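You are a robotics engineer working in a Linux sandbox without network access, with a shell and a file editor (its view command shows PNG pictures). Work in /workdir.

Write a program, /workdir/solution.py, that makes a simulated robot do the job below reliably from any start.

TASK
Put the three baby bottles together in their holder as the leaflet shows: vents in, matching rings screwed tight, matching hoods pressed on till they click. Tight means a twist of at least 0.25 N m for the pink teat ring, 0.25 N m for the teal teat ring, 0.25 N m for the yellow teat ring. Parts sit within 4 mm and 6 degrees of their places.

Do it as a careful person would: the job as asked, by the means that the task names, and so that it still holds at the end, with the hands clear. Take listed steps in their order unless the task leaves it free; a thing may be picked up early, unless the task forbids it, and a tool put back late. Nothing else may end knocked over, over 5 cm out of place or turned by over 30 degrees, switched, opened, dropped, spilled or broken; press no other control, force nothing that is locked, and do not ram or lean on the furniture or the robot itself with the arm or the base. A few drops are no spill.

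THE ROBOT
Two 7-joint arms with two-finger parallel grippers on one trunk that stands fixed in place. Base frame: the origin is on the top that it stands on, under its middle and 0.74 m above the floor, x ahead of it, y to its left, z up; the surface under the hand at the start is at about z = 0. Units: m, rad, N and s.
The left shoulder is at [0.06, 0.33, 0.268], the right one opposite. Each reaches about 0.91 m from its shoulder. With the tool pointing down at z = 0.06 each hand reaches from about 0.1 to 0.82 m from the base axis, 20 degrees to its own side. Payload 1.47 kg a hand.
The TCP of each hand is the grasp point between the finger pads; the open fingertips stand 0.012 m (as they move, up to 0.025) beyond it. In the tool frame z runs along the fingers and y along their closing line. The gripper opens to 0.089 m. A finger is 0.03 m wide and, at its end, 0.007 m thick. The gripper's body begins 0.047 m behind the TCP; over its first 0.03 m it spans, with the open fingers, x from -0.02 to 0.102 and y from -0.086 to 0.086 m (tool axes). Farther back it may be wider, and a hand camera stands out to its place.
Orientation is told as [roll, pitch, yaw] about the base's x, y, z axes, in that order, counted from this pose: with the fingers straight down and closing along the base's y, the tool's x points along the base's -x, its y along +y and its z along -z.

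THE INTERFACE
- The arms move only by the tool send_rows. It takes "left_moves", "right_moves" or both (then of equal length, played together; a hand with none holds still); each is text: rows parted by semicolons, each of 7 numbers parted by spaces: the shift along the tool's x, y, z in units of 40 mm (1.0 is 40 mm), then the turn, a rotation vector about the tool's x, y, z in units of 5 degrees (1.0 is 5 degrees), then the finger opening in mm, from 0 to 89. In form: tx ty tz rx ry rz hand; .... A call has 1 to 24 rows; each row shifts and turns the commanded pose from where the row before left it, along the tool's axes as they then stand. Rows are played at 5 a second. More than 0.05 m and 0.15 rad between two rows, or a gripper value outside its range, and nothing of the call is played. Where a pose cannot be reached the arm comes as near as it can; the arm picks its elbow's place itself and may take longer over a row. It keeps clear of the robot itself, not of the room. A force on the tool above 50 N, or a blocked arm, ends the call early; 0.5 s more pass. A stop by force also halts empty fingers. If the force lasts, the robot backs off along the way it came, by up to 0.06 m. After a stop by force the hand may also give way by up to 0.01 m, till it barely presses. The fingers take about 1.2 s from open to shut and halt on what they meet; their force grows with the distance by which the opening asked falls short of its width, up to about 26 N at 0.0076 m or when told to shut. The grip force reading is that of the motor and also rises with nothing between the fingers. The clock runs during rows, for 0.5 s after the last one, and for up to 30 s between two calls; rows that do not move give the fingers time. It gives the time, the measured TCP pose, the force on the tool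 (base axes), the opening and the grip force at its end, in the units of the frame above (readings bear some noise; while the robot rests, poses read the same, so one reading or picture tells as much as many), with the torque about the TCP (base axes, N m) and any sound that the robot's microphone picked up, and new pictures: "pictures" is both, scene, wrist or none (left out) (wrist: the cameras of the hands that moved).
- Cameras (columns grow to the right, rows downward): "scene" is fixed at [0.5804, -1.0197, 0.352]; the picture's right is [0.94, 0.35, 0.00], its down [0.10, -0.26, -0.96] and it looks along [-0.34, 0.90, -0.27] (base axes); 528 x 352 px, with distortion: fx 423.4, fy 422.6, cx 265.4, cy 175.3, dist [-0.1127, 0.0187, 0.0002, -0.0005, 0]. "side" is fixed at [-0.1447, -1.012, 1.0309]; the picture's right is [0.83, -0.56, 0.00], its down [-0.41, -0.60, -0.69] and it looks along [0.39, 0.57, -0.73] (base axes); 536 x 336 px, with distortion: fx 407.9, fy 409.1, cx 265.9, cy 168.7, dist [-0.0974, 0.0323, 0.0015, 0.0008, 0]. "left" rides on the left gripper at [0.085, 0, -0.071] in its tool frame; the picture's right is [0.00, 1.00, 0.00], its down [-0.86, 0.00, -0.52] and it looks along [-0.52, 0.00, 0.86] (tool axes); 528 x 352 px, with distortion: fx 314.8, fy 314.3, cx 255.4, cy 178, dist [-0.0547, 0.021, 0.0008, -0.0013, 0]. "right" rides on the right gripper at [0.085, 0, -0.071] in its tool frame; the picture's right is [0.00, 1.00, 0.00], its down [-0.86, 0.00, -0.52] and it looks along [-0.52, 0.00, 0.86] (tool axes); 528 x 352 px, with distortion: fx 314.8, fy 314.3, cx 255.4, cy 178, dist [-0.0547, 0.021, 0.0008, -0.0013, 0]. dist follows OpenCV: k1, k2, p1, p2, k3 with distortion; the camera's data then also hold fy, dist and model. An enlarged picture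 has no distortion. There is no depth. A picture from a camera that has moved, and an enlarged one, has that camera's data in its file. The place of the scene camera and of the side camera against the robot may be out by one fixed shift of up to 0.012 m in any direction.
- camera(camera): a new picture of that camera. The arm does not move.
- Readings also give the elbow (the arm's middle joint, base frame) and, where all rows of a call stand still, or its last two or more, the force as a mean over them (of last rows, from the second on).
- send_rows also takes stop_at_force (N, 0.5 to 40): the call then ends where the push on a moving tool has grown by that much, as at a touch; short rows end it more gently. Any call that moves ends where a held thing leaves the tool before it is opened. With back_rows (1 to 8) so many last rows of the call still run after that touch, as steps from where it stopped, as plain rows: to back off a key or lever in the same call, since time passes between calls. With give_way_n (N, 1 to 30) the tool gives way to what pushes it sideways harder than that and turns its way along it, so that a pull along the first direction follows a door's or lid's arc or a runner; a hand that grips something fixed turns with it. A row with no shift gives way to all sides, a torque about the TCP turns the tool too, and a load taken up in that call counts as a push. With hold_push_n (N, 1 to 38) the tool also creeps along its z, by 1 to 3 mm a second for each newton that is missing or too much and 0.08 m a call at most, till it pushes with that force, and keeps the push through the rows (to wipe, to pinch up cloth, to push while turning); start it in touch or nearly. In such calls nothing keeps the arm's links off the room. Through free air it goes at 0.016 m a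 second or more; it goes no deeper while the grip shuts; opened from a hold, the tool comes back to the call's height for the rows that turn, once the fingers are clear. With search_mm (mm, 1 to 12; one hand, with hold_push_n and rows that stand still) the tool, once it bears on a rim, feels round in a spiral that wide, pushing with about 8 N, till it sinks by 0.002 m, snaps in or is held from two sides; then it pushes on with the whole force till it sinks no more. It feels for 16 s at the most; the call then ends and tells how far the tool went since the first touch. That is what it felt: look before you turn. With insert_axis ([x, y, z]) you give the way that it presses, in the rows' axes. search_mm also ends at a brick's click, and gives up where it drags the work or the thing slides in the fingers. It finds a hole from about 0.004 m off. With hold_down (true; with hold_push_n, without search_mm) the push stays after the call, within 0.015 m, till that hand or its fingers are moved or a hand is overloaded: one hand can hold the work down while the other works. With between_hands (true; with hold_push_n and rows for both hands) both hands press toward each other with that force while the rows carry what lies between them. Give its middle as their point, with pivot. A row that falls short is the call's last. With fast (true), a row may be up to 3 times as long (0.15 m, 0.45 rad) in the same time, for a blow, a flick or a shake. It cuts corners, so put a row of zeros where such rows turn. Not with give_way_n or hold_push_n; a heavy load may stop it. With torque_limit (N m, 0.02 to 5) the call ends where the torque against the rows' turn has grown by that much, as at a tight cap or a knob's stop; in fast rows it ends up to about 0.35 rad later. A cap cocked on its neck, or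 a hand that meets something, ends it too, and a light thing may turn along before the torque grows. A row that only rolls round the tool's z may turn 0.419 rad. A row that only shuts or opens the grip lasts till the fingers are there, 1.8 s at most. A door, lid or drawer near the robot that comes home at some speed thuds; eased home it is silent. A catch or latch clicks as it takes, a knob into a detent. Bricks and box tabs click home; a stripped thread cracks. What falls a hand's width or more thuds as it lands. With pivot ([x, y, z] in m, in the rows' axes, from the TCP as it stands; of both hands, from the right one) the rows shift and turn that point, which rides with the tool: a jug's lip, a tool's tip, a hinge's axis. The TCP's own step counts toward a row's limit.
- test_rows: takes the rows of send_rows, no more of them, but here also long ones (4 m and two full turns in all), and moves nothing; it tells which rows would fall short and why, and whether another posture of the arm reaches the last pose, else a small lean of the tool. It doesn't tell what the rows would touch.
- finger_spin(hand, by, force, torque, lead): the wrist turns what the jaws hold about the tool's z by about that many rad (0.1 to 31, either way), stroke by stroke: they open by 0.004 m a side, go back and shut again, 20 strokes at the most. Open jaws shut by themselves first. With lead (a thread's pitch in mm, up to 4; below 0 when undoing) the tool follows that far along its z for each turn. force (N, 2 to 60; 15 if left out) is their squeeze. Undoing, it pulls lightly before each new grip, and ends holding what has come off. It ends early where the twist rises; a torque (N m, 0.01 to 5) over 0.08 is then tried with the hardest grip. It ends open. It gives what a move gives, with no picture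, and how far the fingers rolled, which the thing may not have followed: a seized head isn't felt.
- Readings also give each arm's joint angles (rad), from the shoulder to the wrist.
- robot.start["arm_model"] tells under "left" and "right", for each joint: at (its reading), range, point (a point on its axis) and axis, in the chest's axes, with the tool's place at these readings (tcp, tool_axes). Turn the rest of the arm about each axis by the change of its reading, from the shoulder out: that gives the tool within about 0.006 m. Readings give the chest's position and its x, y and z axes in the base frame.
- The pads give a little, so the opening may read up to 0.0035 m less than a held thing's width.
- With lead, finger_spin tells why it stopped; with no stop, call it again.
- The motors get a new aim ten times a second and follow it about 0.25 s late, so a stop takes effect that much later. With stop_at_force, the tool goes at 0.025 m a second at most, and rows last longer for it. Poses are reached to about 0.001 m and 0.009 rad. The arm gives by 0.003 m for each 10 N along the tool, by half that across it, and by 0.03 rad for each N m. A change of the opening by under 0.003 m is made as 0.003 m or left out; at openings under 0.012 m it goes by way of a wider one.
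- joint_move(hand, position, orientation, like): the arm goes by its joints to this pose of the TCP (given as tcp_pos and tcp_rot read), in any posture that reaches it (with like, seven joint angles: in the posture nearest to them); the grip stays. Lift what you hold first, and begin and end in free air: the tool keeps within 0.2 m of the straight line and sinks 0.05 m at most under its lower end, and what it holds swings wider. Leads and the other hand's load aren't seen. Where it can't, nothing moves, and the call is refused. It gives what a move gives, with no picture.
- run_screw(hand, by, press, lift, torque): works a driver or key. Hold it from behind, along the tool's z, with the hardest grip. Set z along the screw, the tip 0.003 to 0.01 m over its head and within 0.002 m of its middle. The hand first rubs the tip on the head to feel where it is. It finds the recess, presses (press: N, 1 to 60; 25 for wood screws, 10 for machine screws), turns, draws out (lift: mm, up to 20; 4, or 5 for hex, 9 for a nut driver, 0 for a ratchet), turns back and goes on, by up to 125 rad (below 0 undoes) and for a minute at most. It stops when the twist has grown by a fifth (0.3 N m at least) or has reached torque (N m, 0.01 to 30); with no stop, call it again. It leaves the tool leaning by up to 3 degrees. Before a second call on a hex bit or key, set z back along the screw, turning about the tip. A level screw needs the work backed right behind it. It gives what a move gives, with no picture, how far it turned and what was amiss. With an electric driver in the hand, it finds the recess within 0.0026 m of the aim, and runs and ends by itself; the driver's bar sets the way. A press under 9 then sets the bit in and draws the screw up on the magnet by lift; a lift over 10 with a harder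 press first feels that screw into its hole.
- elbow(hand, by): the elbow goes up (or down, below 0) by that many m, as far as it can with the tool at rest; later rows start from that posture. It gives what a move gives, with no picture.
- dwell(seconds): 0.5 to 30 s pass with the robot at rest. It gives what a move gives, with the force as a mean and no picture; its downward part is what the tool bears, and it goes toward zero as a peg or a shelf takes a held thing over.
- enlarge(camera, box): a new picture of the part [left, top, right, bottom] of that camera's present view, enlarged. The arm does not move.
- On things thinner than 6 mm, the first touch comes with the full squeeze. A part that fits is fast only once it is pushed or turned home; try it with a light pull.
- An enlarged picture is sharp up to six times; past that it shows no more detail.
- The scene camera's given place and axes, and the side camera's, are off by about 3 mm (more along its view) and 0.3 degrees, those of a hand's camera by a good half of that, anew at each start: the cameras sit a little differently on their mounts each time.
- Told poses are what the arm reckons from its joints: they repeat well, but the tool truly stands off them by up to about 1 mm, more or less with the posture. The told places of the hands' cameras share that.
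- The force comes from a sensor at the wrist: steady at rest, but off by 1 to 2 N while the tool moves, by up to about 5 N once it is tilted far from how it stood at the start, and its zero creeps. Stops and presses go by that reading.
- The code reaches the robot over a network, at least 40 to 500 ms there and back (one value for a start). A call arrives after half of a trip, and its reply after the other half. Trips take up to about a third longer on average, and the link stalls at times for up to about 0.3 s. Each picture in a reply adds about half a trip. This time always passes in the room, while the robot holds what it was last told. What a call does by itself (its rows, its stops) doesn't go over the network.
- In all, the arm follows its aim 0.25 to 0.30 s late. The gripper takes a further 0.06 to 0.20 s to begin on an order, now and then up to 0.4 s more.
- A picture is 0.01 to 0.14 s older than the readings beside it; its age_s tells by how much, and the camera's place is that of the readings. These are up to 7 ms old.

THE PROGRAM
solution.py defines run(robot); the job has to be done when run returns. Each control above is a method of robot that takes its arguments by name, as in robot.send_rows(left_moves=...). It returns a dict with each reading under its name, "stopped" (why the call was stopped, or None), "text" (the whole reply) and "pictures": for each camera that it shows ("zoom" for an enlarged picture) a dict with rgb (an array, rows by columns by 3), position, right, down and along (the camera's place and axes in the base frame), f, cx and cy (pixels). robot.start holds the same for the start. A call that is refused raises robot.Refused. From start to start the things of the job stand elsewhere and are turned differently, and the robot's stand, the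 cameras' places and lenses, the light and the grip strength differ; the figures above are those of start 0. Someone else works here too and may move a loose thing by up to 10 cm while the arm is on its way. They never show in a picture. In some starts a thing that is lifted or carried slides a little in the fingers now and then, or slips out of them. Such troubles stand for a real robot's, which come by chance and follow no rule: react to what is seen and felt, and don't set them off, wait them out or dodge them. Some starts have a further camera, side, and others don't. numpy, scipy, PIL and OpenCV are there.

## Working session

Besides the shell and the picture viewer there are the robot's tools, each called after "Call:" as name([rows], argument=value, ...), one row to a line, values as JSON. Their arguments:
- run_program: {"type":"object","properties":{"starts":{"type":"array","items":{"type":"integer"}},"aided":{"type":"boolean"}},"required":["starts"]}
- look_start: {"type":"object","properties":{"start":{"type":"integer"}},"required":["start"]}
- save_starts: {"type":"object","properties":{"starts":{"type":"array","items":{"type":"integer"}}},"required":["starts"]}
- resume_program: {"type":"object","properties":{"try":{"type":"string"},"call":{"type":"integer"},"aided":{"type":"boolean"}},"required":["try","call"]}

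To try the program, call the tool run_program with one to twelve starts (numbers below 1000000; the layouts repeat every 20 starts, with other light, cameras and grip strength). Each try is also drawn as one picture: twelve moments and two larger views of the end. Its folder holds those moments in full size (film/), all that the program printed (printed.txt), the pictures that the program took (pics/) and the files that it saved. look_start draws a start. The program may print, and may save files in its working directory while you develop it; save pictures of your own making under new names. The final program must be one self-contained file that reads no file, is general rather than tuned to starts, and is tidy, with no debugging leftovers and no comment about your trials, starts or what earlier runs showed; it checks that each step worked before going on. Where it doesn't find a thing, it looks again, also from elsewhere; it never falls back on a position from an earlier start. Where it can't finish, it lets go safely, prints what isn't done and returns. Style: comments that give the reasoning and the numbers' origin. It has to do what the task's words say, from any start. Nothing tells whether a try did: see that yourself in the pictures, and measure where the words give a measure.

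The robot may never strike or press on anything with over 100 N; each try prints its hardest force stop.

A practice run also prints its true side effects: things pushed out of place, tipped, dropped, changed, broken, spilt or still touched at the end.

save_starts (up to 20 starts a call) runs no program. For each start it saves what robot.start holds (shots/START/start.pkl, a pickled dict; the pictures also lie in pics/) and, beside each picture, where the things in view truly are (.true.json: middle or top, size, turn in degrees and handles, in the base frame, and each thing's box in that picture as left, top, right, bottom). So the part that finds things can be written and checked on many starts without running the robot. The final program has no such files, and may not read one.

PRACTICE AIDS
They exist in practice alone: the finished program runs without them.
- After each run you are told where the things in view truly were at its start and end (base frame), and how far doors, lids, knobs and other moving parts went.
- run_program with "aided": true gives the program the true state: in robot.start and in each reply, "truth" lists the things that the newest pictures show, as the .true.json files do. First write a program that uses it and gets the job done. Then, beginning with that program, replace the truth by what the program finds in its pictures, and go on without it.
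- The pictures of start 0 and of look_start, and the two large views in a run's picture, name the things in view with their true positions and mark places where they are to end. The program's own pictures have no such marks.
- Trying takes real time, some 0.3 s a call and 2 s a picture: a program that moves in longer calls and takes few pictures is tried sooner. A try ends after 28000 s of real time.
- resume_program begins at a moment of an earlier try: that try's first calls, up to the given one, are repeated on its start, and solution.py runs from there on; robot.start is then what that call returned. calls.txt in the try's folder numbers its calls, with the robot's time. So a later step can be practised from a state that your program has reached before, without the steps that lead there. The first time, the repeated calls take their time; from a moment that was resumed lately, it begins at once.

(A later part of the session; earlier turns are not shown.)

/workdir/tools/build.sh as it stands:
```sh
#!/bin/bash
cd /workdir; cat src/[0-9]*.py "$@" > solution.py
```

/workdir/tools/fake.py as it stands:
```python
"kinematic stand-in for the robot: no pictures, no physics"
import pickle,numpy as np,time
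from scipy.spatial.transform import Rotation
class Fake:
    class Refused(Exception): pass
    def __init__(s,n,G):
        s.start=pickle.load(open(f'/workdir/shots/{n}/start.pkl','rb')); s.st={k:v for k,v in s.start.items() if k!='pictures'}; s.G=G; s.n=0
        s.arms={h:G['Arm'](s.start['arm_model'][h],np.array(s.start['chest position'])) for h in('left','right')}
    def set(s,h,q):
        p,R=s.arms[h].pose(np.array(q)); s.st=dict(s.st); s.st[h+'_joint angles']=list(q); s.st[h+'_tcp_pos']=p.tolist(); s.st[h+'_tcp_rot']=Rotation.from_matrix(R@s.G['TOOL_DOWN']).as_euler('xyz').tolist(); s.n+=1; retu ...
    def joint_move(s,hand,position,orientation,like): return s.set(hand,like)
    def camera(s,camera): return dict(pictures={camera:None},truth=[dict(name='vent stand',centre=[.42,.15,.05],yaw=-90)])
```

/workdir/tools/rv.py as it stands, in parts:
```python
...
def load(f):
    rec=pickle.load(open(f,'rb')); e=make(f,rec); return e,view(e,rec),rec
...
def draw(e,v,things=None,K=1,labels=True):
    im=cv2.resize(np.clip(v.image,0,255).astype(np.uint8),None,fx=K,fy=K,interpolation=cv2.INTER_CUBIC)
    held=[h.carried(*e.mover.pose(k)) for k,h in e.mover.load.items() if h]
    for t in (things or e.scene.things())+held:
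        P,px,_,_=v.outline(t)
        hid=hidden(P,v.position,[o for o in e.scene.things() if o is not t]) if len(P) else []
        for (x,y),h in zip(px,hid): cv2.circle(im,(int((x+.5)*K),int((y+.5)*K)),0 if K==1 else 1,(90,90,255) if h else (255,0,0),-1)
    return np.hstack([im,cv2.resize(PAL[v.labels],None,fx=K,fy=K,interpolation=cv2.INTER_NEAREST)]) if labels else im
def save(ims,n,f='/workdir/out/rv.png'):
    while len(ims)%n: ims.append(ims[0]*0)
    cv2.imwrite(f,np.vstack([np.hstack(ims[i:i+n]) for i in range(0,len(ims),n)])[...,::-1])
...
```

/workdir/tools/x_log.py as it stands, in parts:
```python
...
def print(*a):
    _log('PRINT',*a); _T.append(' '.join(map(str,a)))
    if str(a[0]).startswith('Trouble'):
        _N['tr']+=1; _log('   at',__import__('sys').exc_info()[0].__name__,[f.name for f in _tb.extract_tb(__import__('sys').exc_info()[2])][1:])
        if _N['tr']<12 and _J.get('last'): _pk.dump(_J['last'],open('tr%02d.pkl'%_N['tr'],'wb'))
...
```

Call:
run_program(starts=[1,4,12,14,15,16,19], aided=true)

```text
start 1: the program ran to its end; ended at 1133 s after 690 calls; force stops 0; side effects: none; picture: runs/032_start1/film.png
truly, at the start (base frame, m): bottle holder middle [0.306, -0.09, 0.016], turned -97.0 degrees; pink bottle middle [0.167, 0.142, 0.059], turned -110.0 degrees; vent tube middle [0.175, 0.468, 0.013], turned 41.0 degrees; teal bottle middle [0.285, 0.113, 0.059], turned -139.0 degrees; vent tube middle [0.33, 0.562, 0.013], turned -1.0 degrees; yellow bottle middle [0.476, 0.141, 0.059], turned 176.0 degrees; vent tube middle [0.482, 0.442, 0.013], turned 47.0 degrees; pink teat ring middle [0.354, -0.439, 0.031], turned -109.0 degrees; pink bottle hood middle [0.137, -0.221, 0.026], turned -135.0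 degrees; teal teat ring middle [0.174, -0.036, 0.031], turned -93.0 degrees; teal bottle hood middle [0.452, -0.341, 0.026], turned -85.0 degrees; yellow teat ring middle [0.501, -0.01, 0.031], turned 145.0 degrees; yellow bottle hood middle [0.433, -0.227, 0.026], turned 15.0 degrees; vent stand middle [0.405, 0.396, 0.052], turned -85.0 degrees; leaflet middle [0.675, -0.039, 0.133], turned -86.0 degrees
truly, at the end (base frame, m): bottle holder middle [0.305, -0.092, 0.016], turned -96.0 degrees; pink bottle middle [0.314, -0.005, 0.067], turned -114.0 degrees; teal bottle middle [0.305, -0.091, 0.067], turned -154.0 degrees; vent tube middle [0.305, -0.092, 0.083], turned 89.0 degrees; yellow bottle middle [0.295, -0.178, 0.067], turned 130.0 degrees; vent tube middle [0.295, -0.177, 0.083], turned -94.0 degrees; pink teat ring middle [0.314, -0.005, 0.143], turned 139.0 degrees; pink bottle hood middle [0.314, -0.005, 0.155], turned -136.0 degrees; teal teat ring middle [0.305, -0.091, 0.143], turned 77.0 degrees; teal bottle hood middle [0.305, -0.091, 0.155], turned -26.0 degrees; yellow teat ring middle [0.295, -0.178, 0.143], turned -64.0 degrees; yellow bottle hood middle [0.295, -0.178, 0.155], turned 0.0 degrees
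t=1133 cpu=95 calls=690 pics=121 something has been moved. | the teal teat ring is not where it was. | All three bottles are put together.

start 4: the program ran to its end; ended at 1519 s after 739 calls; force stops 0; side effects: vent stand tipped; vent stand was pushed out of place; picture: runs/032_start4/film.png
truly, at the start (base frame, m): bottle holder middle [0.241, -0.053, 0.016], turned 166.0 degrees; pink bottle middle [0.128, 0.127, 0.059], turned 69.0 degrees; vent tube middle [0.47, 0.169, 0.015], turned 85.0 degrees; teal bottle middle [0.313, 0.174, 0.059], turned -22.0 degrees; vent tube middle [0.339, 0.357, 0.013], turned 27.0 degrees; yellow bottle middle [0.271, 0.088, 0.059], turned -82.0 degrees; vent tube middle [0.433, -0.084, 0.013], turned 127.0 degrees; pink teat ring middle [0.361, -0.501, 0.031], turned -38.0 degrees; pink bottle hood middle [0.356, -0.378, 0.026], turned 3.0 degrees; teal teat ring middle [0.489, -0.179, 0.031], turned 131.0 degrees; teal bottle hood middle [0.393, -0.267, 0.026], turned 37.0 degrees; yellow teat ring middle [0.189, -0.513, 0.031], turned 14.0 degrees; yellow bottle hood middle [0.27, -0.262, 0.026], turned -44.0 degrees; vent stand middle [0.457, 0.165, 0.052], turned -91.0 degrees; leaflet middle [0.688, -0.113, 0.133], turned -90.0 degrees
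truly, at the end (base frame, m): bottle holder middle [0.241, -0.053, 0.016], turned 166.0 degrees; pink bottle middle [0.325, -0.073, 0.067], turned 69.0 degrees; vent tube middle [0.282, 0.108, 0.013], turned 152.0 degrees; teal bottle middle [0.241, -0.054, 0.067], turned -9.0 degrees; vent tube middle [0.324, -0.073, 0.083], turned -65.0 degrees; yellow bottle middle [0.156, -0.033, 0.067], turned -97.0 degrees; vent tube middle [0.241, -0.054, 0.083], turned -137.0 degrees; pink teat ring middle [0.325, -0.073, 0.143], turned -151.0 degrees; pink bottle hood middle [0.325, -0.073, 0.155], turned 47.0 degrees; teal teat ring middle [0.241, -0.054, 0.143], turned -74.0 degrees; teal bottle hood middle [0.241, -0.054, 0.155], turned 38.0 degrees; yellow teat ring middle [0.189, -0.513, 0.031], turned 14.0 degrees; yellow bottle hood middle [0.27, -0.262, 0.026], turned -44.0 degrees
t=1519 cpu=147 calls=739 pics=184 the blue vent is not where it was. | the blue vent is a little off. | the blue vent does not go down. | the blue vent does not go down. | the left hand was stopped: stopped in row 3 (left hand): the force on the tool changed by as much as was asked | a part for the yellow bottle is missing. | a part for the yellow bottle is missing. | Not done: yellow: vent in, teat ring screwed tight, hood clicked on.

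start 12: the program ran to its end; ended at 1145 s after 635 calls; force stops 0; side effects: none; picture: runs/032_start12/film.png
truly, at the start (base frame, m): bottle holder middle [0.235, -0.058, 0.016], turned 158.0 degrees; pink bottle middle [0.456, -0.066, 0.059], turned 9.0 degrees; vent tube middle [0.297, 0.363, 0.057], turned -122.0 degrees; teal bottle middle [0.082, 0.202, 0.059], turned 36.0 degrees; vent tube middle [0.274, 0.3, 0.015], turned -82.0 degrees; yellow bottle middle [0.184, 0.104, 0.059], turned -37.0 degrees; vent tube middle [0.449, 0.296, 0.013], turned 20.0 degrees; pink teat ring middle [0.086, -0.501, 0.031], turned -134.0 degrees; pink bottle hood middle [0.434, -0.359, 0.026], turned 112.0 degrees; teal teat ring middle [0.235, -0.375, 0.031], turned -177.0 degrees; teal bottle hood middle [0.332, -0.532, 0.026], turned 29.0 degrees; yellow teat ring middle [0.309, -0.263, 0.031], turned 108.0 degrees; yellow bottle hood middle [0.192, -0.267, 0.026], turned -140.0 degrees; vent stand middle [0.314, 0.243, 0.052], turned -95.0 degrees; leaflet middle [0.627, -0.016, 0.133], turned -86.0 degrees
truly, at the end (base frame, m): bottle holder middle [0.235, -0.058, 0.016], turned 158.0 degrees; pink bottle middle [0.316, -0.09, 0.067], turned 7.0 degrees; vent tube middle [0.235, -0.059, 0.083], turned -113.0 degrees; teal bottle middle [0.236, -0.058, 0.067], turned 66.0 degrees; vent tube middle [0.155, -0.026, 0.083], turned -130.0 degrees; yellow bottle middle [0.156, -0.026, 0.067], turned -22.0 degrees; vent tube middle [0.315, -0.09, 0.083], turned -129.0 degrees; pink teat ring middle [0.316, -0.09, 0.143], turned 156.0 degrees; pink bottle hood middle [0.316, -0.09, 0.155], turned 145.0 degrees; teal teat ring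 middle [0.236, -0.058, 0.143], turned 43.0 degrees; teal bottle hood middle [0.236, -0.058, 0.155], turned 73.0 degrees; yellow teat ring middle [0.156, -0.026, 0.143], turned -94.0 degrees; yellow bottle hood middle [0.156, -0.026, 0.155], turned -40.0 degrees
t=1145 cpu=89 calls=635 pics=110 the yellow teat ring is not where it was. | All three bottles are put together.

start 14: the program ran to its end; ended at 1022 s after 632 calls; force stops 0; side effects: none; picture: runs/032_start14/film.png
truly, at the start (base frame, m): bottle holder middle [0.332, 0.096, 0.016], turned -89.0 degrees; pink bottle middle [0.266, 0.339, 0.059], turned -55.0 degrees; vent tube middle [0.466, 0.358, 0.013], turned 138.0 degrees; teal bottle middle [0.236, 0.484, 0.059], turned 162.0 degrees; vent tube middle [0.431, 0.517, 0.013], turned 91.0 degrees; yellow bottle middle [0.483, 0.221, 0.059], turned -149.0 degrees; vent tube middle [0.229, 0.132, 0.013], turned -128.0 degrees; pink teat ring middle [0.261, -0.321, 0.031], turned -140.0 degrees; pink bottle hood middle [0.29, -0.088, 0.026], turned -83.0 degrees; teal teat ring middle [0.093, -0.187, 0.031], turned -40.0 degrees; teal bottle hood middle [0.435, -0.333, 0.026], turned -72.0 degrees; yellow teat ring middle [0.261, -0.19, 0.031], turned -3.0 degrees; yellow bottle hood middle [0.456, 0.023, 0.026], turned 145.0 degrees; vent stand middle [0.382, 0.394, 0.052], turned -89.0 degrees; leaflet middle [0.674, 0.131, 0.133], turned -87.0 degrees
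truly, at the end (base frame, m): bottle holder middle [0.332, 0.096, 0.016], turned -89.0 degrees; pink bottle middle [0.331, 0.182, 0.067], turned -85.0 degrees; vent tube middle [0.333, 0.096, 0.083], turned -125.0 degrees; teal bottle middle [0.333, 0.096, 0.067], turned 71.0 degrees; vent tube middle [0.334, 0.009, 0.083], turned -106.0 degrees; yellow bottle middle [0.334, 0.009, 0.067], turned -180.0 degrees; vent tube middle [0.332, 0.181, 0.083], turned -108.0 degrees; pink teat ring middle [0.331, 0.182, 0.143], turned -26.0 degrees; pink bottle hood middle [0.331, 0.182, 0.155], turned -54.0 degrees; teal teat ring middle [0.333, 0.096, 0.143], turned 27.0 degrees; teal bottle hood middle [0.333, 0.096, 0.155], turned -14.0 degrees; yellow teat ring middle [0.334, 0.009, 0.143], turned -177.0 degrees; yellow bottle hood middle [0.334, 0.009, 0.155], turned 131.0 degrees
t=1021 cpu=74 calls=632 pics=99 All three bottles are put together.

start 15: the program ran to its end; ended at 1138 s after 700 calls; force stops 0; side effects: none; picture: runs/032_start15/film.png
truly, at the start (base frame, m): bottle holder middle [0.134, -0.037, 0.016], turned 84.0 degrees; pink bottle middle [0.205, 0.344, 0.059], turned 56.0 degrees; vent tube middle [0.341, 0.334, 0.013], turned -38.0 degrees; teal bottle middle [0.139, 0.225, 0.059], turned 168.0 degrees; vent tube middle [0.358, -0.007, 0.013], turned -36.0 degrees; yellow bottle middle [0.273, -0.077, 0.059], turned 96.0 degrees; vent tube middle [0.284, -0.156, 0.013], turned 94.0 degrees; pink teat ring middle [0.28, -0.559, 0.031], turned 25.0 degrees; pink bottle hood middle [0.175, -0.578, 0.026], turned -39.0 degrees; teal teat ring middle [0.22, -0.291, 0.031], turned -162.0 degrees; teal bottle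 hood middle [0.477, -0.512, 0.026], turned 115.0 degrees; yellow teat ring middle [0.168, -0.469, 0.031], turned -148.0 degrees; yellow bottle hood middle [0.35, -0.377, 0.026], turned 173.0 degrees; leaflet middle [0.563, -0.094, 0.133], turned -85.0 degrees; vent stand middle [0.349, 0.185, 0.052], turned -100.0 degrees
truly, at the end (base frame, m): bottle holder middle [0.134, -0.037, 0.016], turned 84.0 degrees; pink bottle middle [0.125, -0.122, 0.067], turned 26.0 degrees; vent tube middle [0.144, 0.049, 0.083], turned -147.0 degrees; teal bottle middle [0.134, -0.036, 0.067], turned -103.0 degrees; vent tube middle [0.134, -0.036, 0.083], turned -109.0 degrees; yellow bottle middle [0.144, 0.049, 0.067], turned 50.0 degrees; vent tube middle [0.125, -0.122, 0.083], turned -96.0 degrees; pink teat ring middle [0.125, -0.122, 0.143], turned -43.0 degrees; pink bottle hood middle [0.125, -0.122, 0.155], turned 99.0 degrees; teal teat ring middle [0.134, -0.036, 0.143], turned 42.0 degrees; teal bottle hood middle [0.134, -0.036, 0.155], turned -139.0 degrees; yellow teat ring middle [0.144, 0.049, 0.143], turned 160.0 degrees; yellow bottle hood middle [0.144, 0.049, 0.155], turned -97.0 degrees
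t=1138 cpu=91 calls=700 pics=127 the fingers have missed the blue vent. | the fingers have missed the blue vent. | All three bottles are put together.

start 16: the program ran to its end; ended at 967 s after 618 calls; force stops 0; side effects: none; picture: runs/032_start16/film.png
truly, at the start (base frame, m): bottle holder middle [0.29, -0.171, 0.016], turned 96.0 degrees; pink bottle middle [0.18, -0.022, 0.059], turned 94.0 degrees; vent tube middle [0.121, 0.153, 0.013], turned -128.0 degrees; teal bottle middle [0.153, 0.092, 0.059], turned 112.0 degrees; vent tube middle [0.526, 0.135, 0.013], turned 105.0 degrees; yellow bottle middle [0.458, -0.11, 0.059], turned 107.0 degrees; vent tube middle [0.271, 0.325, 0.013], turned -177.0 degrees; pink teat ring middle [0.465, -0.444, 0.031], turned 84.0 degrees; pink bottle hood middle [0.42, -0.339, 0.026], turned 15.0 degrees; teal teat ring middle [0.275, -0.411, 0.031], turned 130.0 degrees; teal bottle hood middle [0.456, -0.235, 0.026], turned -33.0 degrees; yellow teat ring middle [0.538, -0.568, 0.031], turned 119.0 degrees; yellow bottle hood middle [0.378, -0.565, 0.026], turned 88.0 degrees; leaflet middle [0.635, -0.199, 0.133], turned -96.0 degrees; vent stand middle [0.397, 0.134, 0.052], turned -91.0 degrees
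truly, at the end (base frame, m): bottle holder middle [0.29, -0.171, 0.016], turned 96.0 degrees; pink bottle middle [0.3, -0.256, 0.067], turned 124.0 degrees; vent tube middle [0.292, -0.171, 0.083], turned -46.0 degrees; teal bottle middle [0.291, -0.172, 0.067], turned 111.0 degrees; vent tube middle [0.283, -0.085, 0.083], turned -178.0 degrees; yellow bottle middle [0.283, -0.085, 0.067], turned 93.0 degrees; pink teat ring middle [0.3, -0.256, 0.143], turned -44.0 degrees; pink bottle hood middle [0.3, -0.256, 0.155], turned 61.0 degrees; teal teat ring middle [0.291, -0.172, 0.143], turned 18.0 degrees; teal bottle hood middle [0.291, -0.172, 0.155], turned -48.0 degrees; yellow teat ring middle [0.283, -0.085, 0.143], turned 7.0 degrees; yellow bottle hood middle [0.283, -0.085, 0.155], turned -168.0 degrees
t=967 cpu=63 calls=618 pics=100 All three bottles are put together.

start 19: the program ran to its end; ended at 1157 s after 624 calls; force stops 0; side effects: none; picture: runs/032_start19/film.png
truly, at the start (base frame, m): bottle holder middle [0.321, -0.133, 0.016], turned -88.0 degrees; pink bottle middle [0.327, 0.181, 0.059], turned -150.0 degrees; vent tube middle [0.44, 0.298, 0.013], turned -92.0 degrees; teal bottle middle [0.241, 0.276, 0.059], turned 103.0 degrees; vent tube middle [0.287, 0.062, 0.013], turned -29.0 degrees; yellow bottle middle [0.465, -0.065, 0.059], turned -100.0 degrees; vent tube middle [0.174, 0.059, 0.013], turned 123.0 degrees; pink teat ring middle [0.417, -0.466, 0.031], turned 175.0 degrees; pink bottle hood middle [0.211, -0.339, 0.026], turned 110.0 degrees; teal teat ring middle [0.402, -0.329, 0.031], turned 105.0 degrees; teal bottle hood middle [0.272, -0.459, 0.026], turned -50.0 degrees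; yellow teat ring middle [0.18, -0.188, 0.031], turned 59.0 degrees; yellow bottle hood middle [0.497, -0.279, 0.026], turned 150.0 degrees; vent stand middle [0.444, 0.176, 0.052], turned -82.0 degrees; leaflet middle [0.669, -0.201, 0.133], turned -92.0 degrees
truly, at the end (base frame, m): bottle holder middle [0.321, -0.133, 0.016], turned -88.0 degrees; pink bottle middle [0.319, -0.046, 0.067], turned -179.0 degrees; vent tube middle [0.44, 0.298, 0.013], turned -92.0 degrees; teal bottle middle [0.322, -0.133, 0.067], turned 57.0 degrees; vent tube middle [0.322, -0.133, 0.083], turned -63.0 degrees; yellow bottle middle [0.325, -0.219, 0.067], turned -115.0 degrees; vent tube middle [0.319, -0.046, 0.083], turned -135.0 degrees; pink teat ring middle [0.319, -0.046, 0.143], turned 64.0 degrees; pink bottle hood middle [0.319, -0.046, 0.155], turned 155.0 degrees; teal teat ring middle [0.322, -0.133, 0.143], turned 142.0 degrees; teal bottle hood middle [0.322, -0.133, 0.155], turned 24.0 degrees; yellow teat ring middle [0.18, -0.188, 0.031], turned 59.0 degrees; yellow bottle hood middle [0.497, -0.279, 0.026], turned 150.0 degrees
t=1157 cpu=110 calls=624 pics=153 the blue vent can't be reached. | the blue vent can't be reached. | the blue vent can't be reached. | the blue vent can't be reached. | the blue vent can't be reached. | the blue vent can't be reached. | the blue vent can't be reached. | Not done: yellow: vent in, teat ring screwed tight, hood clicked on.
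```

```bash
cd /workdir; grep -v "    rows" runs/032_start4/log.txt | cut -c1-260 | sed -n 1,400p | awk '$1>150 && $1<800' | head -120; grep -h FAIL /tmp/plA.txt /tmp/plB.txt | wc -l;  wc -l /tmp/plA.txt /tmp/plB.txt
```

```text
 157.8    42 #68    look 10 teal bottle moved [-0.   0.3  0. ] ev 0.04/0.08 edge 35/58 err [ 0.4 -0.4  0. ] tilt 0/0
 157.8    43 #68 pick left yellow bottle lean 0 cost 0.0 at [0.2716 0.0885 0.085 ] 
 161.5    43 #70 approach left yellow bottle lean 0 cost 0.0 at [0.2716 0.0885 0.085 ]
 162.7    43 #72    look 11 yellow bottle moved [ 0.1 -0.7  0.1] ev 0.61/0.97 edge 87/92 err [ 0.7 -0.2 -0. ] tilt 0/0
 164.5    43 #74    look 12 yellow bottle moved [-0.2  0.2  0.1] ev 0.63/0.97 edge 104/109 err [ 0.5 -0.   0.1] tilt 0/0
 174.2    43 #78 put left yellow bottle lean 0 cost 0.1 at [ 0.1559 -0.0333  0.0931] yellow
 177.9    43 #81    load yellow bottle moved [ 0.8 -0.  -0.9] 0.2 deg sup 0.86 err [ 0.6 -0.7  0.9] tilt 0/0
 177.9    43 #81    look 13 holder moved [1.4 0.9 0. ] ev 0.35/0.78 edge 48/50 err [-0.2  0.2] dyaw 1.0
 181.2    43 #83    load yellow bottle moved [ 0.1 -0.1 -0.2] 0.0 deg sup 0.86 err [ 0.2 -0.   1.4] tilt 0/0
 181.2    43 #83    look 14 holder moved [0. 0. 0.] ev 0.14/0.65 edge 37/37 err [-0.2  0.2] dyaw 1.0
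 190.3    43 #89    look 15 yellow bottle moved [0.1 0.3 0. ] ev 0.52/0.91 edge 41/54 err [0.2 0.9 0. ] tilt 0/0
 190.3    44 #89 pick right blue vent lean -60 cost 0.5 at [0.3595 0.3117 0.0359] 
 205.0    44 #94 approach right blue vent lean -60 cost 0.5 at [0.3595 0.3117 0.0359]
 206.1    44 #96    look 16 blue vent moved [ 0.4 -0.8 -0.9] ev 0.90/0.98 edge 114/114 err [ 0.6  0.8 -0.3] tilt 79/79
 208.3    44 #98    look 17 blue vent moved [0.5 0.3 0.7] ev 0.82/0.98 edge 148/149 err [1.1 1.1 0.3] tilt 78/79
 218.0    44 #102 put right blue vent lean -60 cost 1.2 at [ 0.3364 -0.0659  0.1537] pink
 227.1    44 #108    load blue vent moved [-1.3 -0.3 -0.3] 0.3 deg sup 0.77 err [3.  1.4 0.9] tilt 0/4
 227.1    44 #108    look 18 pink bottle moved [0. 0. 0.] ev 0.00/0.00 edge 0/0 err [0.6 0.4 0. ] tilt 0/0
 229.0    44 #110    load blue vent moved [-0.2  0.   0. ] 0.5 deg sup 0.76 err [2.1 1.3 1.4] tilt 0/4
 229.0    44 #110    look 19 pink bottle moved [0. 0. 0.] ev 0.00/0.00 edge 0/0 err [0.6 0.4 0. ] tilt 0/0
 240.4    44 #116    look 20 blue vent moved [ 0.5 -0.   0. ] ev 0.05/0.11 edge 39/39 err [ 2.1  0.4 -0.5] tilt 0/0
 240.4    45 #116 pick left blue vent lean -50 cost 0.5 at [ 0.476  -0.0513  0.034 ] 
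 256.6    45 #121 approach left blue vent lean -50 cost 0.5 at [ 0.476  -0.0513  0.034 ]
 258.6    45 #123    look 21 blue vent moved [-0.6  0.4  0.6] ev 0.92/0.98 edge 106/106 err [0.  0.6 0.2] tilt 79/79
 260.9    45 #125    look 22 blue vent moved [-0.4 -0.1  0.3] ev 0.85/0.96 edge 146/146 err [-0.4  0.5  0.5] tilt 79/79
 270.3    45 #129 put left blue vent lean -50 cost 0.8 at [ 0.2476 -0.061   0.1553] teal
 279.0    45 #135    load blue vent moved [-0.8  0.   0.9] 0.3 deg sup 0.92 err [0.1 0.8 0.6] tilt 0/0
 279.0    45 #135    look 23 teal bottle moved [0. 0. 0.] ev 0.00/0.00 edge 0/0 err [ 0.4 -0.4  0. ] tilt 0/0
 280.9    45 #137    load blue vent moved [-1.   0.   1.2] 0.7 deg sup 0.94 err [-0.3  1.1  1. ] tilt 1/0
 280.9    45 #137    look 24 teal bottle moved [0. 0. 0.] ev 0.00/0.00 edge 0/0 err [ 0.4 -0.4  0. ] tilt 0/0
 292.2    45 #143    look 25 blue vent moved [ 0.8 -0.4  0. ] ev 0.27/0.58 edge 41/41 err [ 0.2 -0.7 -0.5] tilt 0/0
 292.2    54 #143 pick left blue vent lean -87 cost 1.2 at [0.5339 0.1957 0.0319] 
 305.8    54 #145 approach left blue vent lean -87 cost 1.2 at [0.5339 0.1957 0.0319]
 306.9    54 #147    look 26 blue vent moved [0. 0. 0.] ev 0.03/0.03 edge 14/117 err [57.6 26.7 -1.5] tilt 78/83
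 306.9    54 #147 PRINT Trouble: the blue vent is not where it was.
 306.9    54 #147    at Trouble ['step', 'g', 'pick', 'g', 'approach', '_lk', 'look']
 308.9    54 #148 survey
 388.1    76 #178   surveyed 13 unseen [] {'pink': 2, 'teal': 2, 'yellow': 1} ['pink', 'teal', 'yellow']
 388.1    76 #178   err [0.  0.4] dyaw 0.7 ['[0.1 0.4 0. ] tilt 0/0', '[1.2 1.3 0. ] tilt 0/0', '[0.2 1.2 0. ] tilt 0/0', '[ 1.1  0.4 -0.5] tilt 0/0', '[ 0.2  0.3 -0.5] tilt 0/0', '[1.3 1.4 0.3] tilt 84/83', '[ 1.3 -0.  -0.9] tilt 0/0', '[ 0.2  0.7 -0.6] tilt 
 388.1    79 #178 pick left blue vent lean -60 cost 1.1 at [0.5235 0.1644 0.0341] 
 408.5    80 #181 approach left blue vent lean -60 cost 1.1 at [0.5235 0.1644 0.0341]
 409.6    80 #183    look 27 blue vent moved [-0.1 -0.2  0.5] ev 0.74/0.93 edge 83/104 err [1.2 1.2 0.9] tilt 83/83
 412.2    81 #185    look 28 blue vent moved [-0.2  0.  -0.4] ev 0.65/0.90 edge 93/127 err [1.1 1.3 0.5] tilt 82/83
 425.2    81 #191 put left blue vent lean -60 cost 1.2 at [ 0.1665 -0.0416  0.1537] yellow
 434.6    81 #197    load blue vent moved [-6.3 -0.1  9.3] 4.4 deg sup 0.73 err [ 6.5 -5.4 -2.9] tilt 5/28
 434.6    81 #197    look 29 yellow bottle moved [0. 0. 0.] ev 0.00/0.00 edge 0/0 err [0.2 1.2 0. ] tilt 0/0
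 434.6    81 #197 PRINT Trouble: the blue vent is a little off.
 434.6    81 #197    at Replan ['step', 'deliver', 'g', 'put', 'corrected']
 436.4    81 #198 put left blue vent lean -60 cost 1.1 at [ 0.1741 -0.049   0.1545] yellow
 438.9    81 #201    load blue vent moved [-0.5 -0.   0.3] 0.3 deg sup 0.73 err [ 5.4 -5.  -2.6] tilt 0/23
 438.9    81 #201    look 30 yellow bottle moved [0. 0. 0.] ev 0.00/0.00 edge 0/0 err [0.2 1.2 0. ] tilt 0/0
 440.8    81 #203    load blue vent moved [-0.3  0.   0.1] 0.4 deg sup 0.73 err [ 5.6 -5.4 -1.6] tilt 0/23
 440.8    81 #203    look 31 yellow bottle moved [0. 0. 0.] ev 0.00/0.00 edge 0/0 err [0.2 1.2 0. ] tilt 0/0
 446.9    81 #205 PRINT Trouble: the blue vent does not go down.
 446.9    81 #205    at Replan ['step', 'deliver', 'g', 'put']
 448.8    82 #206 put left blue vent lean -60 cost 1.6 at [ 0.1747 -0.0494  0.1546] yellow
 451.5    82 #209    load blue vent moved [-0.3 -0.   0.1] 0.4 deg sup 0.74 err [ 5.4 -4.7 -1.5] tilt 0/22
 451.5    82 #209    look 32 yellow bottle moved [0. 0. 0.] ev 0.00/0.00 edge 0/0 err [-4.8  6.2 -3. ] tilt 0/10
 453.6    82 #211    load blue vent moved [-0.3  0.   0.1] 0.3 deg sup 0.74 err [ 4.5 -3.2 -1.6] tilt 0/22
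 453.6    82 #211    look 33 yellow bottle moved [0. 0. 0.] ev 0.00/0.00 edge 0/0 err [-4.8  6.2 -3. ] tilt 0/10
 459.7    82 #213 PRINT Trouble: the blue vent does not go down.
 459.7    82 #213    at Replan ['step', 'deliver', 'g', 'put']
 461.6    86 #214 put left blue vent lean -60 cost 0.9 at [0.3146 0.168  0.0483] 
 474.0    86 #220    load blue vent moved [ 0.3  0.  -0.3] 0.6 deg sup 0.66 err [-1.  -1.6  5.6] tilt 79/57
 476.7    86 #222    load blue vent moved [ 0.2 -0.  -0.4] 0.4 deg sup 0.69 err [-1.1 -1.2  5.6] tilt 79/58
 485.2    86 #228    look 36 blue vent moved [ -7.5 -15.7   0.1] ev 0.91/0.96 edge 103/103 err [0.5 1.3 0.9] tilt 78/80
 485.2    92 #228 pick left blue vent lean -72 cost 0.7 at [0.306  0.1508 0.0379] 
 494.4    92 #230 approach left blue vent lean -72 cost 0.7 at [0.306  0.1508 0.0379]
 495.6    92 #232    look 37 blue vent moved [-0.4 -0.4  0.3] ev 0.68/0.92 edge 114/114 err [0.1 0.9 1.2] tilt 79/80
 497.7    92 #234    look 38 blue vent moved [-0.4 -0.4 -0.7] ev 0.68/0.92 edge 150/150 err [-0.3  0.5  0.5] tilt 79/80
 502.9    92 #236 PRINT Trouble: the left hand was stopped: stopped in row 3 (left hand): the force on the tool changed by as much as was asked; the commanded pose now lies on the row's line, as far along as the tool got.
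 502.9    92 #236    at Trouble ['step', 'g', 'pick', 'g', 'approach', 'slide']
 506.0    92 #238 survey
 649.6   101 #302   surveyed 27 unseen ['yellow bottle'] {'pink': 2, 'teal': 2, 'yellow': 0} ['pink', 'teal', 'yellow']
 649.6   101 #302   err [0.8 0.3] dyaw 0.4 ['[0.  0.1 0. ] tilt 0/0', '[1.1 1.  0. ] tilt 0/0', '[ 1.   0.1 -0.5] tilt 0/0', '[ 0.1  0.  -0.5] tilt 0/0', '[ 0.2  1.2 -0.3] tilt 79/80', '[ 1.5 -0.1 -0.9] tilt 0/0', '[ 0.8  0.7 -0.6] tilt 0/0', '[ 0.6 -0.8 -0.8]
 649.6   101 #302 PRINT Trouble: a part for the yellow bottle is missing.
 649.6   101 #302    at Trouble ['step']
 649.6   101 #302 survey
 799.0   111 #370   surveyed 27 unseen ['yellow bottle'] {'pink': 2, 'teal': 2, 'yellow': 0} ['pink', 'teal', 'yellow']
 799.0   111 #370   err [0.6 0.3] dyaw 0.5 ['[0.  0.1 0. ] tilt 0/0', '[1.1 1.  0. ] tilt 0/0', '[ 1.   0.1 -0.5] tilt 0/0', '[ 0.1  0.  -0.5] tilt 0/0', '[ 0.   1.3 -0.5] tilt 80/80', '[ 1.5 -0.1 -0.9] tilt 0/0', '[ 0.5  0.5 -0.4] tilt 0/0', '[ 0.8 -0.5 -0.8]
 799.0   111 #370 PRINT Trouble: a part for the yellow bottle is missing.
 799.0   111 #370    at Trouble ['step']
 799.0   111 #370 survey
4
   58 /tmp/plA.txt
   50 /tmp/plB.txt
  108 total
```

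View /workdir/runs/032_start4/film.png

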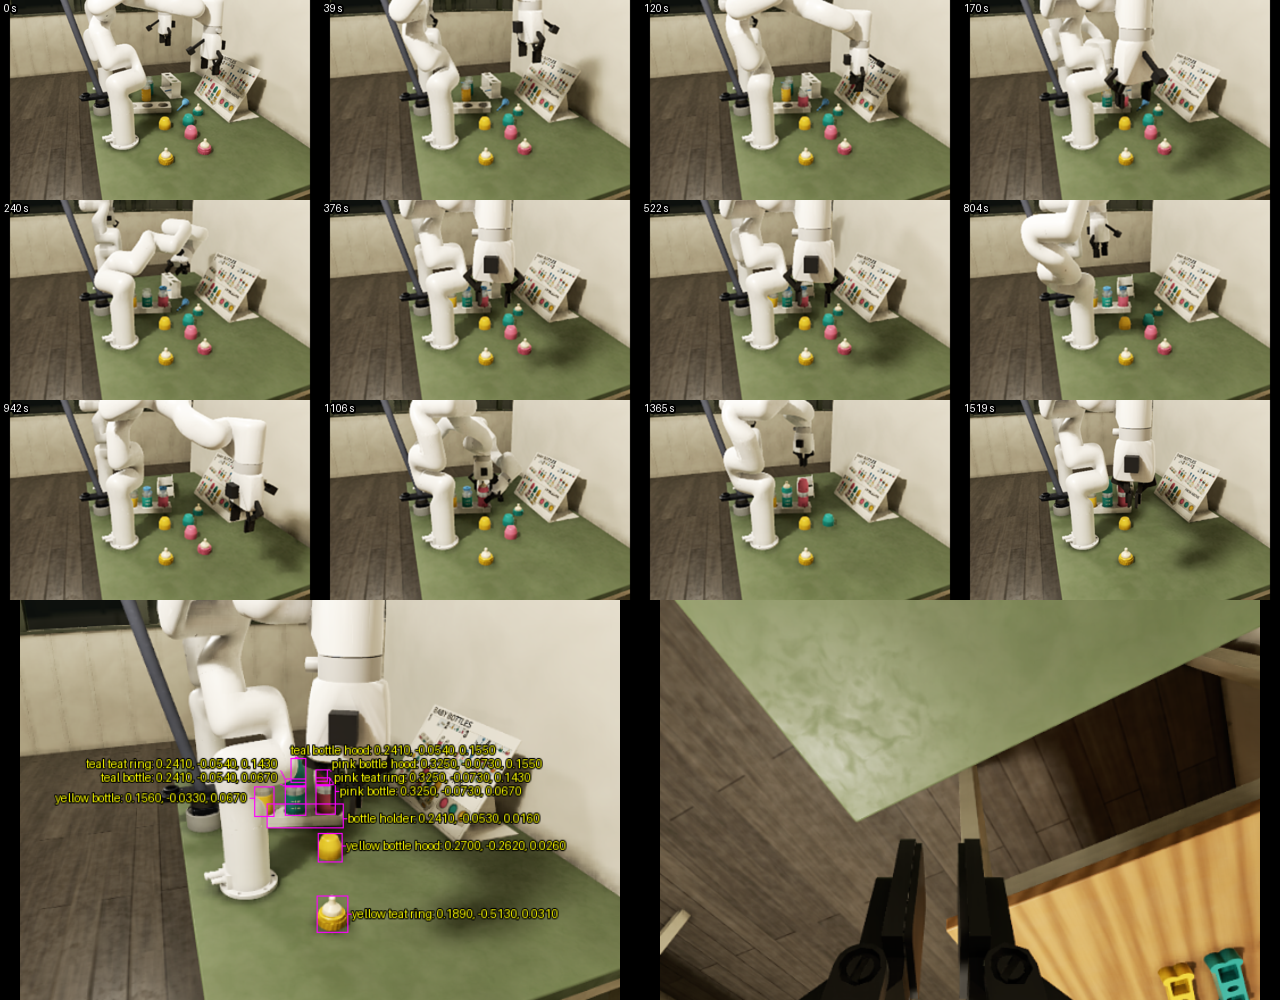

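```bash
cd /workdir; awk '$1>405 && $1<440' runs/032_start4/log.txt | cut -c1-220; tools/build.sh; OMP_NUM_THREADS=1 python3 - <<'EOF'
import sys; sys.path.insert(0,'/workdir/tools')
from rv import *
d='/workdir/runs/032_start4'
save([draw(*load(f'{d}/v%03d.pkl'%n)[:2],labels=False) for n in (26,27,28,29,30,32,37,38,34)],3)
for n in (26,27,28,29,30,34,37,38):
    rec=pickle.load(open(f'{d}/v%03d.pkl'%n,'rb')); print(n,[(t['name'],t['centre'],t['tilt'],t['yaw']) for t in rec['reply']['truth'] if 'stand' in t['name'] or 'vent' in t['name']], rec['scene']['fix'][1])
EOF
```

```text
 408.5    80 #181 approach left blue vent lean -60 cost 1.1 at [0.5235 0.1644 0.0341]
 408.5    80 #182     rows l 1  [0.5637, 0.1596, 0.1658] F [0.7, -1.5, 1.6] Tz -0.11 op 0.0533  
 409.6    80 #183    look 27 blue vent moved [-0.1 -0.2  0.5] ev 0.74/0.93 edge 83/104 err [1.2 1.2 0.9] tilt 83/83
 409.6    80 #184     rows l 3  [0.5483, 0.1614, 0.095] F [0.6, -1.3, 1.5] Tz -0.1 op 0.0533  
 412.2    81 #185    look 28 blue vent moved [-0.2  0.  -0.4] ev 0.65/0.90 edge 93/127 err [1.1 1.3 0.5] tilt 82/83
 412.2    81 #186     rows l 1  [0.5446, 0.1611, 0.0914] F [0.9, -1.5, 1.7] Tz -0.11 op 0.0533  
 414.4    81 #187     rows l 3 {'stop_at_force': 5} [0.5223, 0.1643, 0.0358] F [0.5, -1.6, 1.4] Tz -0.11 op 0.0533  
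 417.7    81 #188     rows l 1  [0.5225, 0.1644, 0.0363] F [0.8, -1.6, 1.7] Tz -0.12 op 0.04  
 420.4    81 #189     rows l 1  [0.5221, 0.165, 0.0435] F [0.9, -1.3, 1.0] Tz -0.1 op 0.04  
 421.5    81 #190     rows l 3  [0.5821, 0.1645, 0.0439] F [0.5, -1.4, 1.2] Tz -0.11 op 0.04  
 423.1    81 #191     rows l 6  [0.5826, 0.1643, 0.1813] F [1.2, -1.9, 0.5] Tz -0.11 op 0.04  
 425.2    81 #191 put left blue vent lean -60 cost 1.2 at [ 0.1665 -0.0416  0.1537] yellow
 433.5    81 #196     rows l 1  [0.1666, -0.0414, 0.2975] F [0.5, -4.7, 5.3] Tz -0.45 op 0.04  
 434.6    81 #197    load blue vent moved [-6.3 -0.1  9.3] 4.4 deg sup 0.73 err [ 6.5 -5.4 -2.9] tilt 5/28
 434.6    81 #197    look 29 yellow bottle moved [0. 0. 0.] ev 0.00/0.00 edge 0/0 err [0.2 1.2 0. ] tilt 0/0
 434.6    81 #197 PRINT Trouble: the blue vent is a little off.
 434.6    81 #197    at Replan ['step', 'deliver', 'g', 'put', 'corrected']
 434.6    81 #198     rows l 1  [0.1666, -0.0414, 0.2975] F [0.5, -4.8, 5.2] Tz -0.45 op 0.04  
 436.4    81 #198 put left blue vent lean -60 cost 1.1 at [ 0.1741 -0.049   0.1545] yellow
 437.7    81 #200     rows l 1  [0.174, -0.0486, 0.2985] F [0.5, -4.6, 4.7] Tz -0.41 op 0.04  
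 438.9    81 #201    load blue vent moved [-0.5 -0.   0.3] 0.3 deg sup 0.73 err [ 5.4 -5.  -2.6] tilt 0/23
 438.9    81 #201    look 30 yellow bottle moved [0. 0. 0.] ev 0.00/0.00 edge 0/0 err [0.2 1.2 0. ] tilt 0/0
 438.9    81 #202     rows l 2  [0.1742, -0.0492, 0.2605] F [0.5, -4.4, 5.0] Tz -0.38 op 0.04  
26 [('vent tube', [0.47, 0.169, 0.015], 83, 85.0), ('vent tube', [0.324, -0.073, 0.084], 0, -65.0), ('vent tube', [0.24, -0.053, 0.084], 0, -134.0), ('vent stand', [0.457, 0.165, 0.052], 0, -91.0)] (array([0.4579, 0.166 , 0.    ]), np.float64(1.5514184388271444))
27 [('vent tube', [0.47, 0.169, 0.015], 83, 85.0), ('vent tube', [0.324, -0.073, 0.084], 0, -65.0), ('vent tube', [0.24, -0.053, 0.084], 0, -134.0), ('vent stand', [0.457, 0.165, 0.052], 0, -91.0)] (array([0.4577, 0.1653, 0.    ]), np.float64(1.5485154695132826))
28 [('vent tube', [0.47, 0.169, 0.015], 83, 85.0), ('vent tube', [0.324, -0.073, 0.084], 0, -65.0), ('vent tube', [0.24, -0.053, 0.084], 0, -134.0), ('vent stand', [0.457, 0.165, 0.052], 0, -91.0)] (array([0.4577, 0.1653, 0.    ]), np.float64(1.5485154695132826))
29 [('vent tube', [0.14, -0.017, 0.247], 28, -123.0), ('vent tube', [0.324, -0.073, 0.084], 0, -65.0), ('vent tube', [0.24, -0.053, 0.084], 0, -134.0), ('vent stand', [0.421, 0.193, 0.037], 96, -113.0)] (array([0.4577, 0.1653, 0.    ]), np.float64(1.5485154695132826))
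30 [('vent tube', [0.151, -0.027, 0.246], 23, -123.0), ('vent tube', [0.324, -0.073, 0.084], 0, -65.0), ('vent tube', [0.24, -0.053, 0.084], 0, -134.0), ('vent stand', [0.421, 0.193, 0.037], 96, -113.0)] (array([0.4577, 0.1653, 0.    ]), np.float64(1.5485154695132826))
34 [('vent tube', [0.291, 0.127, 0.152], 57, 156.0), ('vent tube', [0.324, -0.073, 0.084], 0, -65.0), ('vent tube', [0.24, -0.053, 0.084], 0, -134.0), ('vent stand', [0.421, 0.193, 0.037], 96, -113.0)] (array([0.4577, 0.1653, 0.    ]), np.float64(1.5485154695132826))
37 [('vent tube', [0.282, 0.108, 0.013], 80, 152.0), ('vent tube', [0.324, -0.073, 0.084], 0, -65.0), ('vent tube', [0.24, -0.053, 0.084], 0, -134.0), ('vent stand', [0.429, 0.191, 0.037], 96, -110.0)] (array([0.4577, 0.1653, 0.    ]), np.float64(1.5485154695132826))
38 [('vent tube', [0.282, 0.108, 0.013], 80, 152.0), ('vent tube', [0.324, -0.073, 0.084], 0, -65.0), ('vent tube', [0.24, -0.053, 0.084], 0, -134.0), ('vent stand', [0.429, 0.191, 0.037], 96, -110.0)] (array([0.4577, 0.1653, 0.    ]), np.float64(1.5485154695132826))
```

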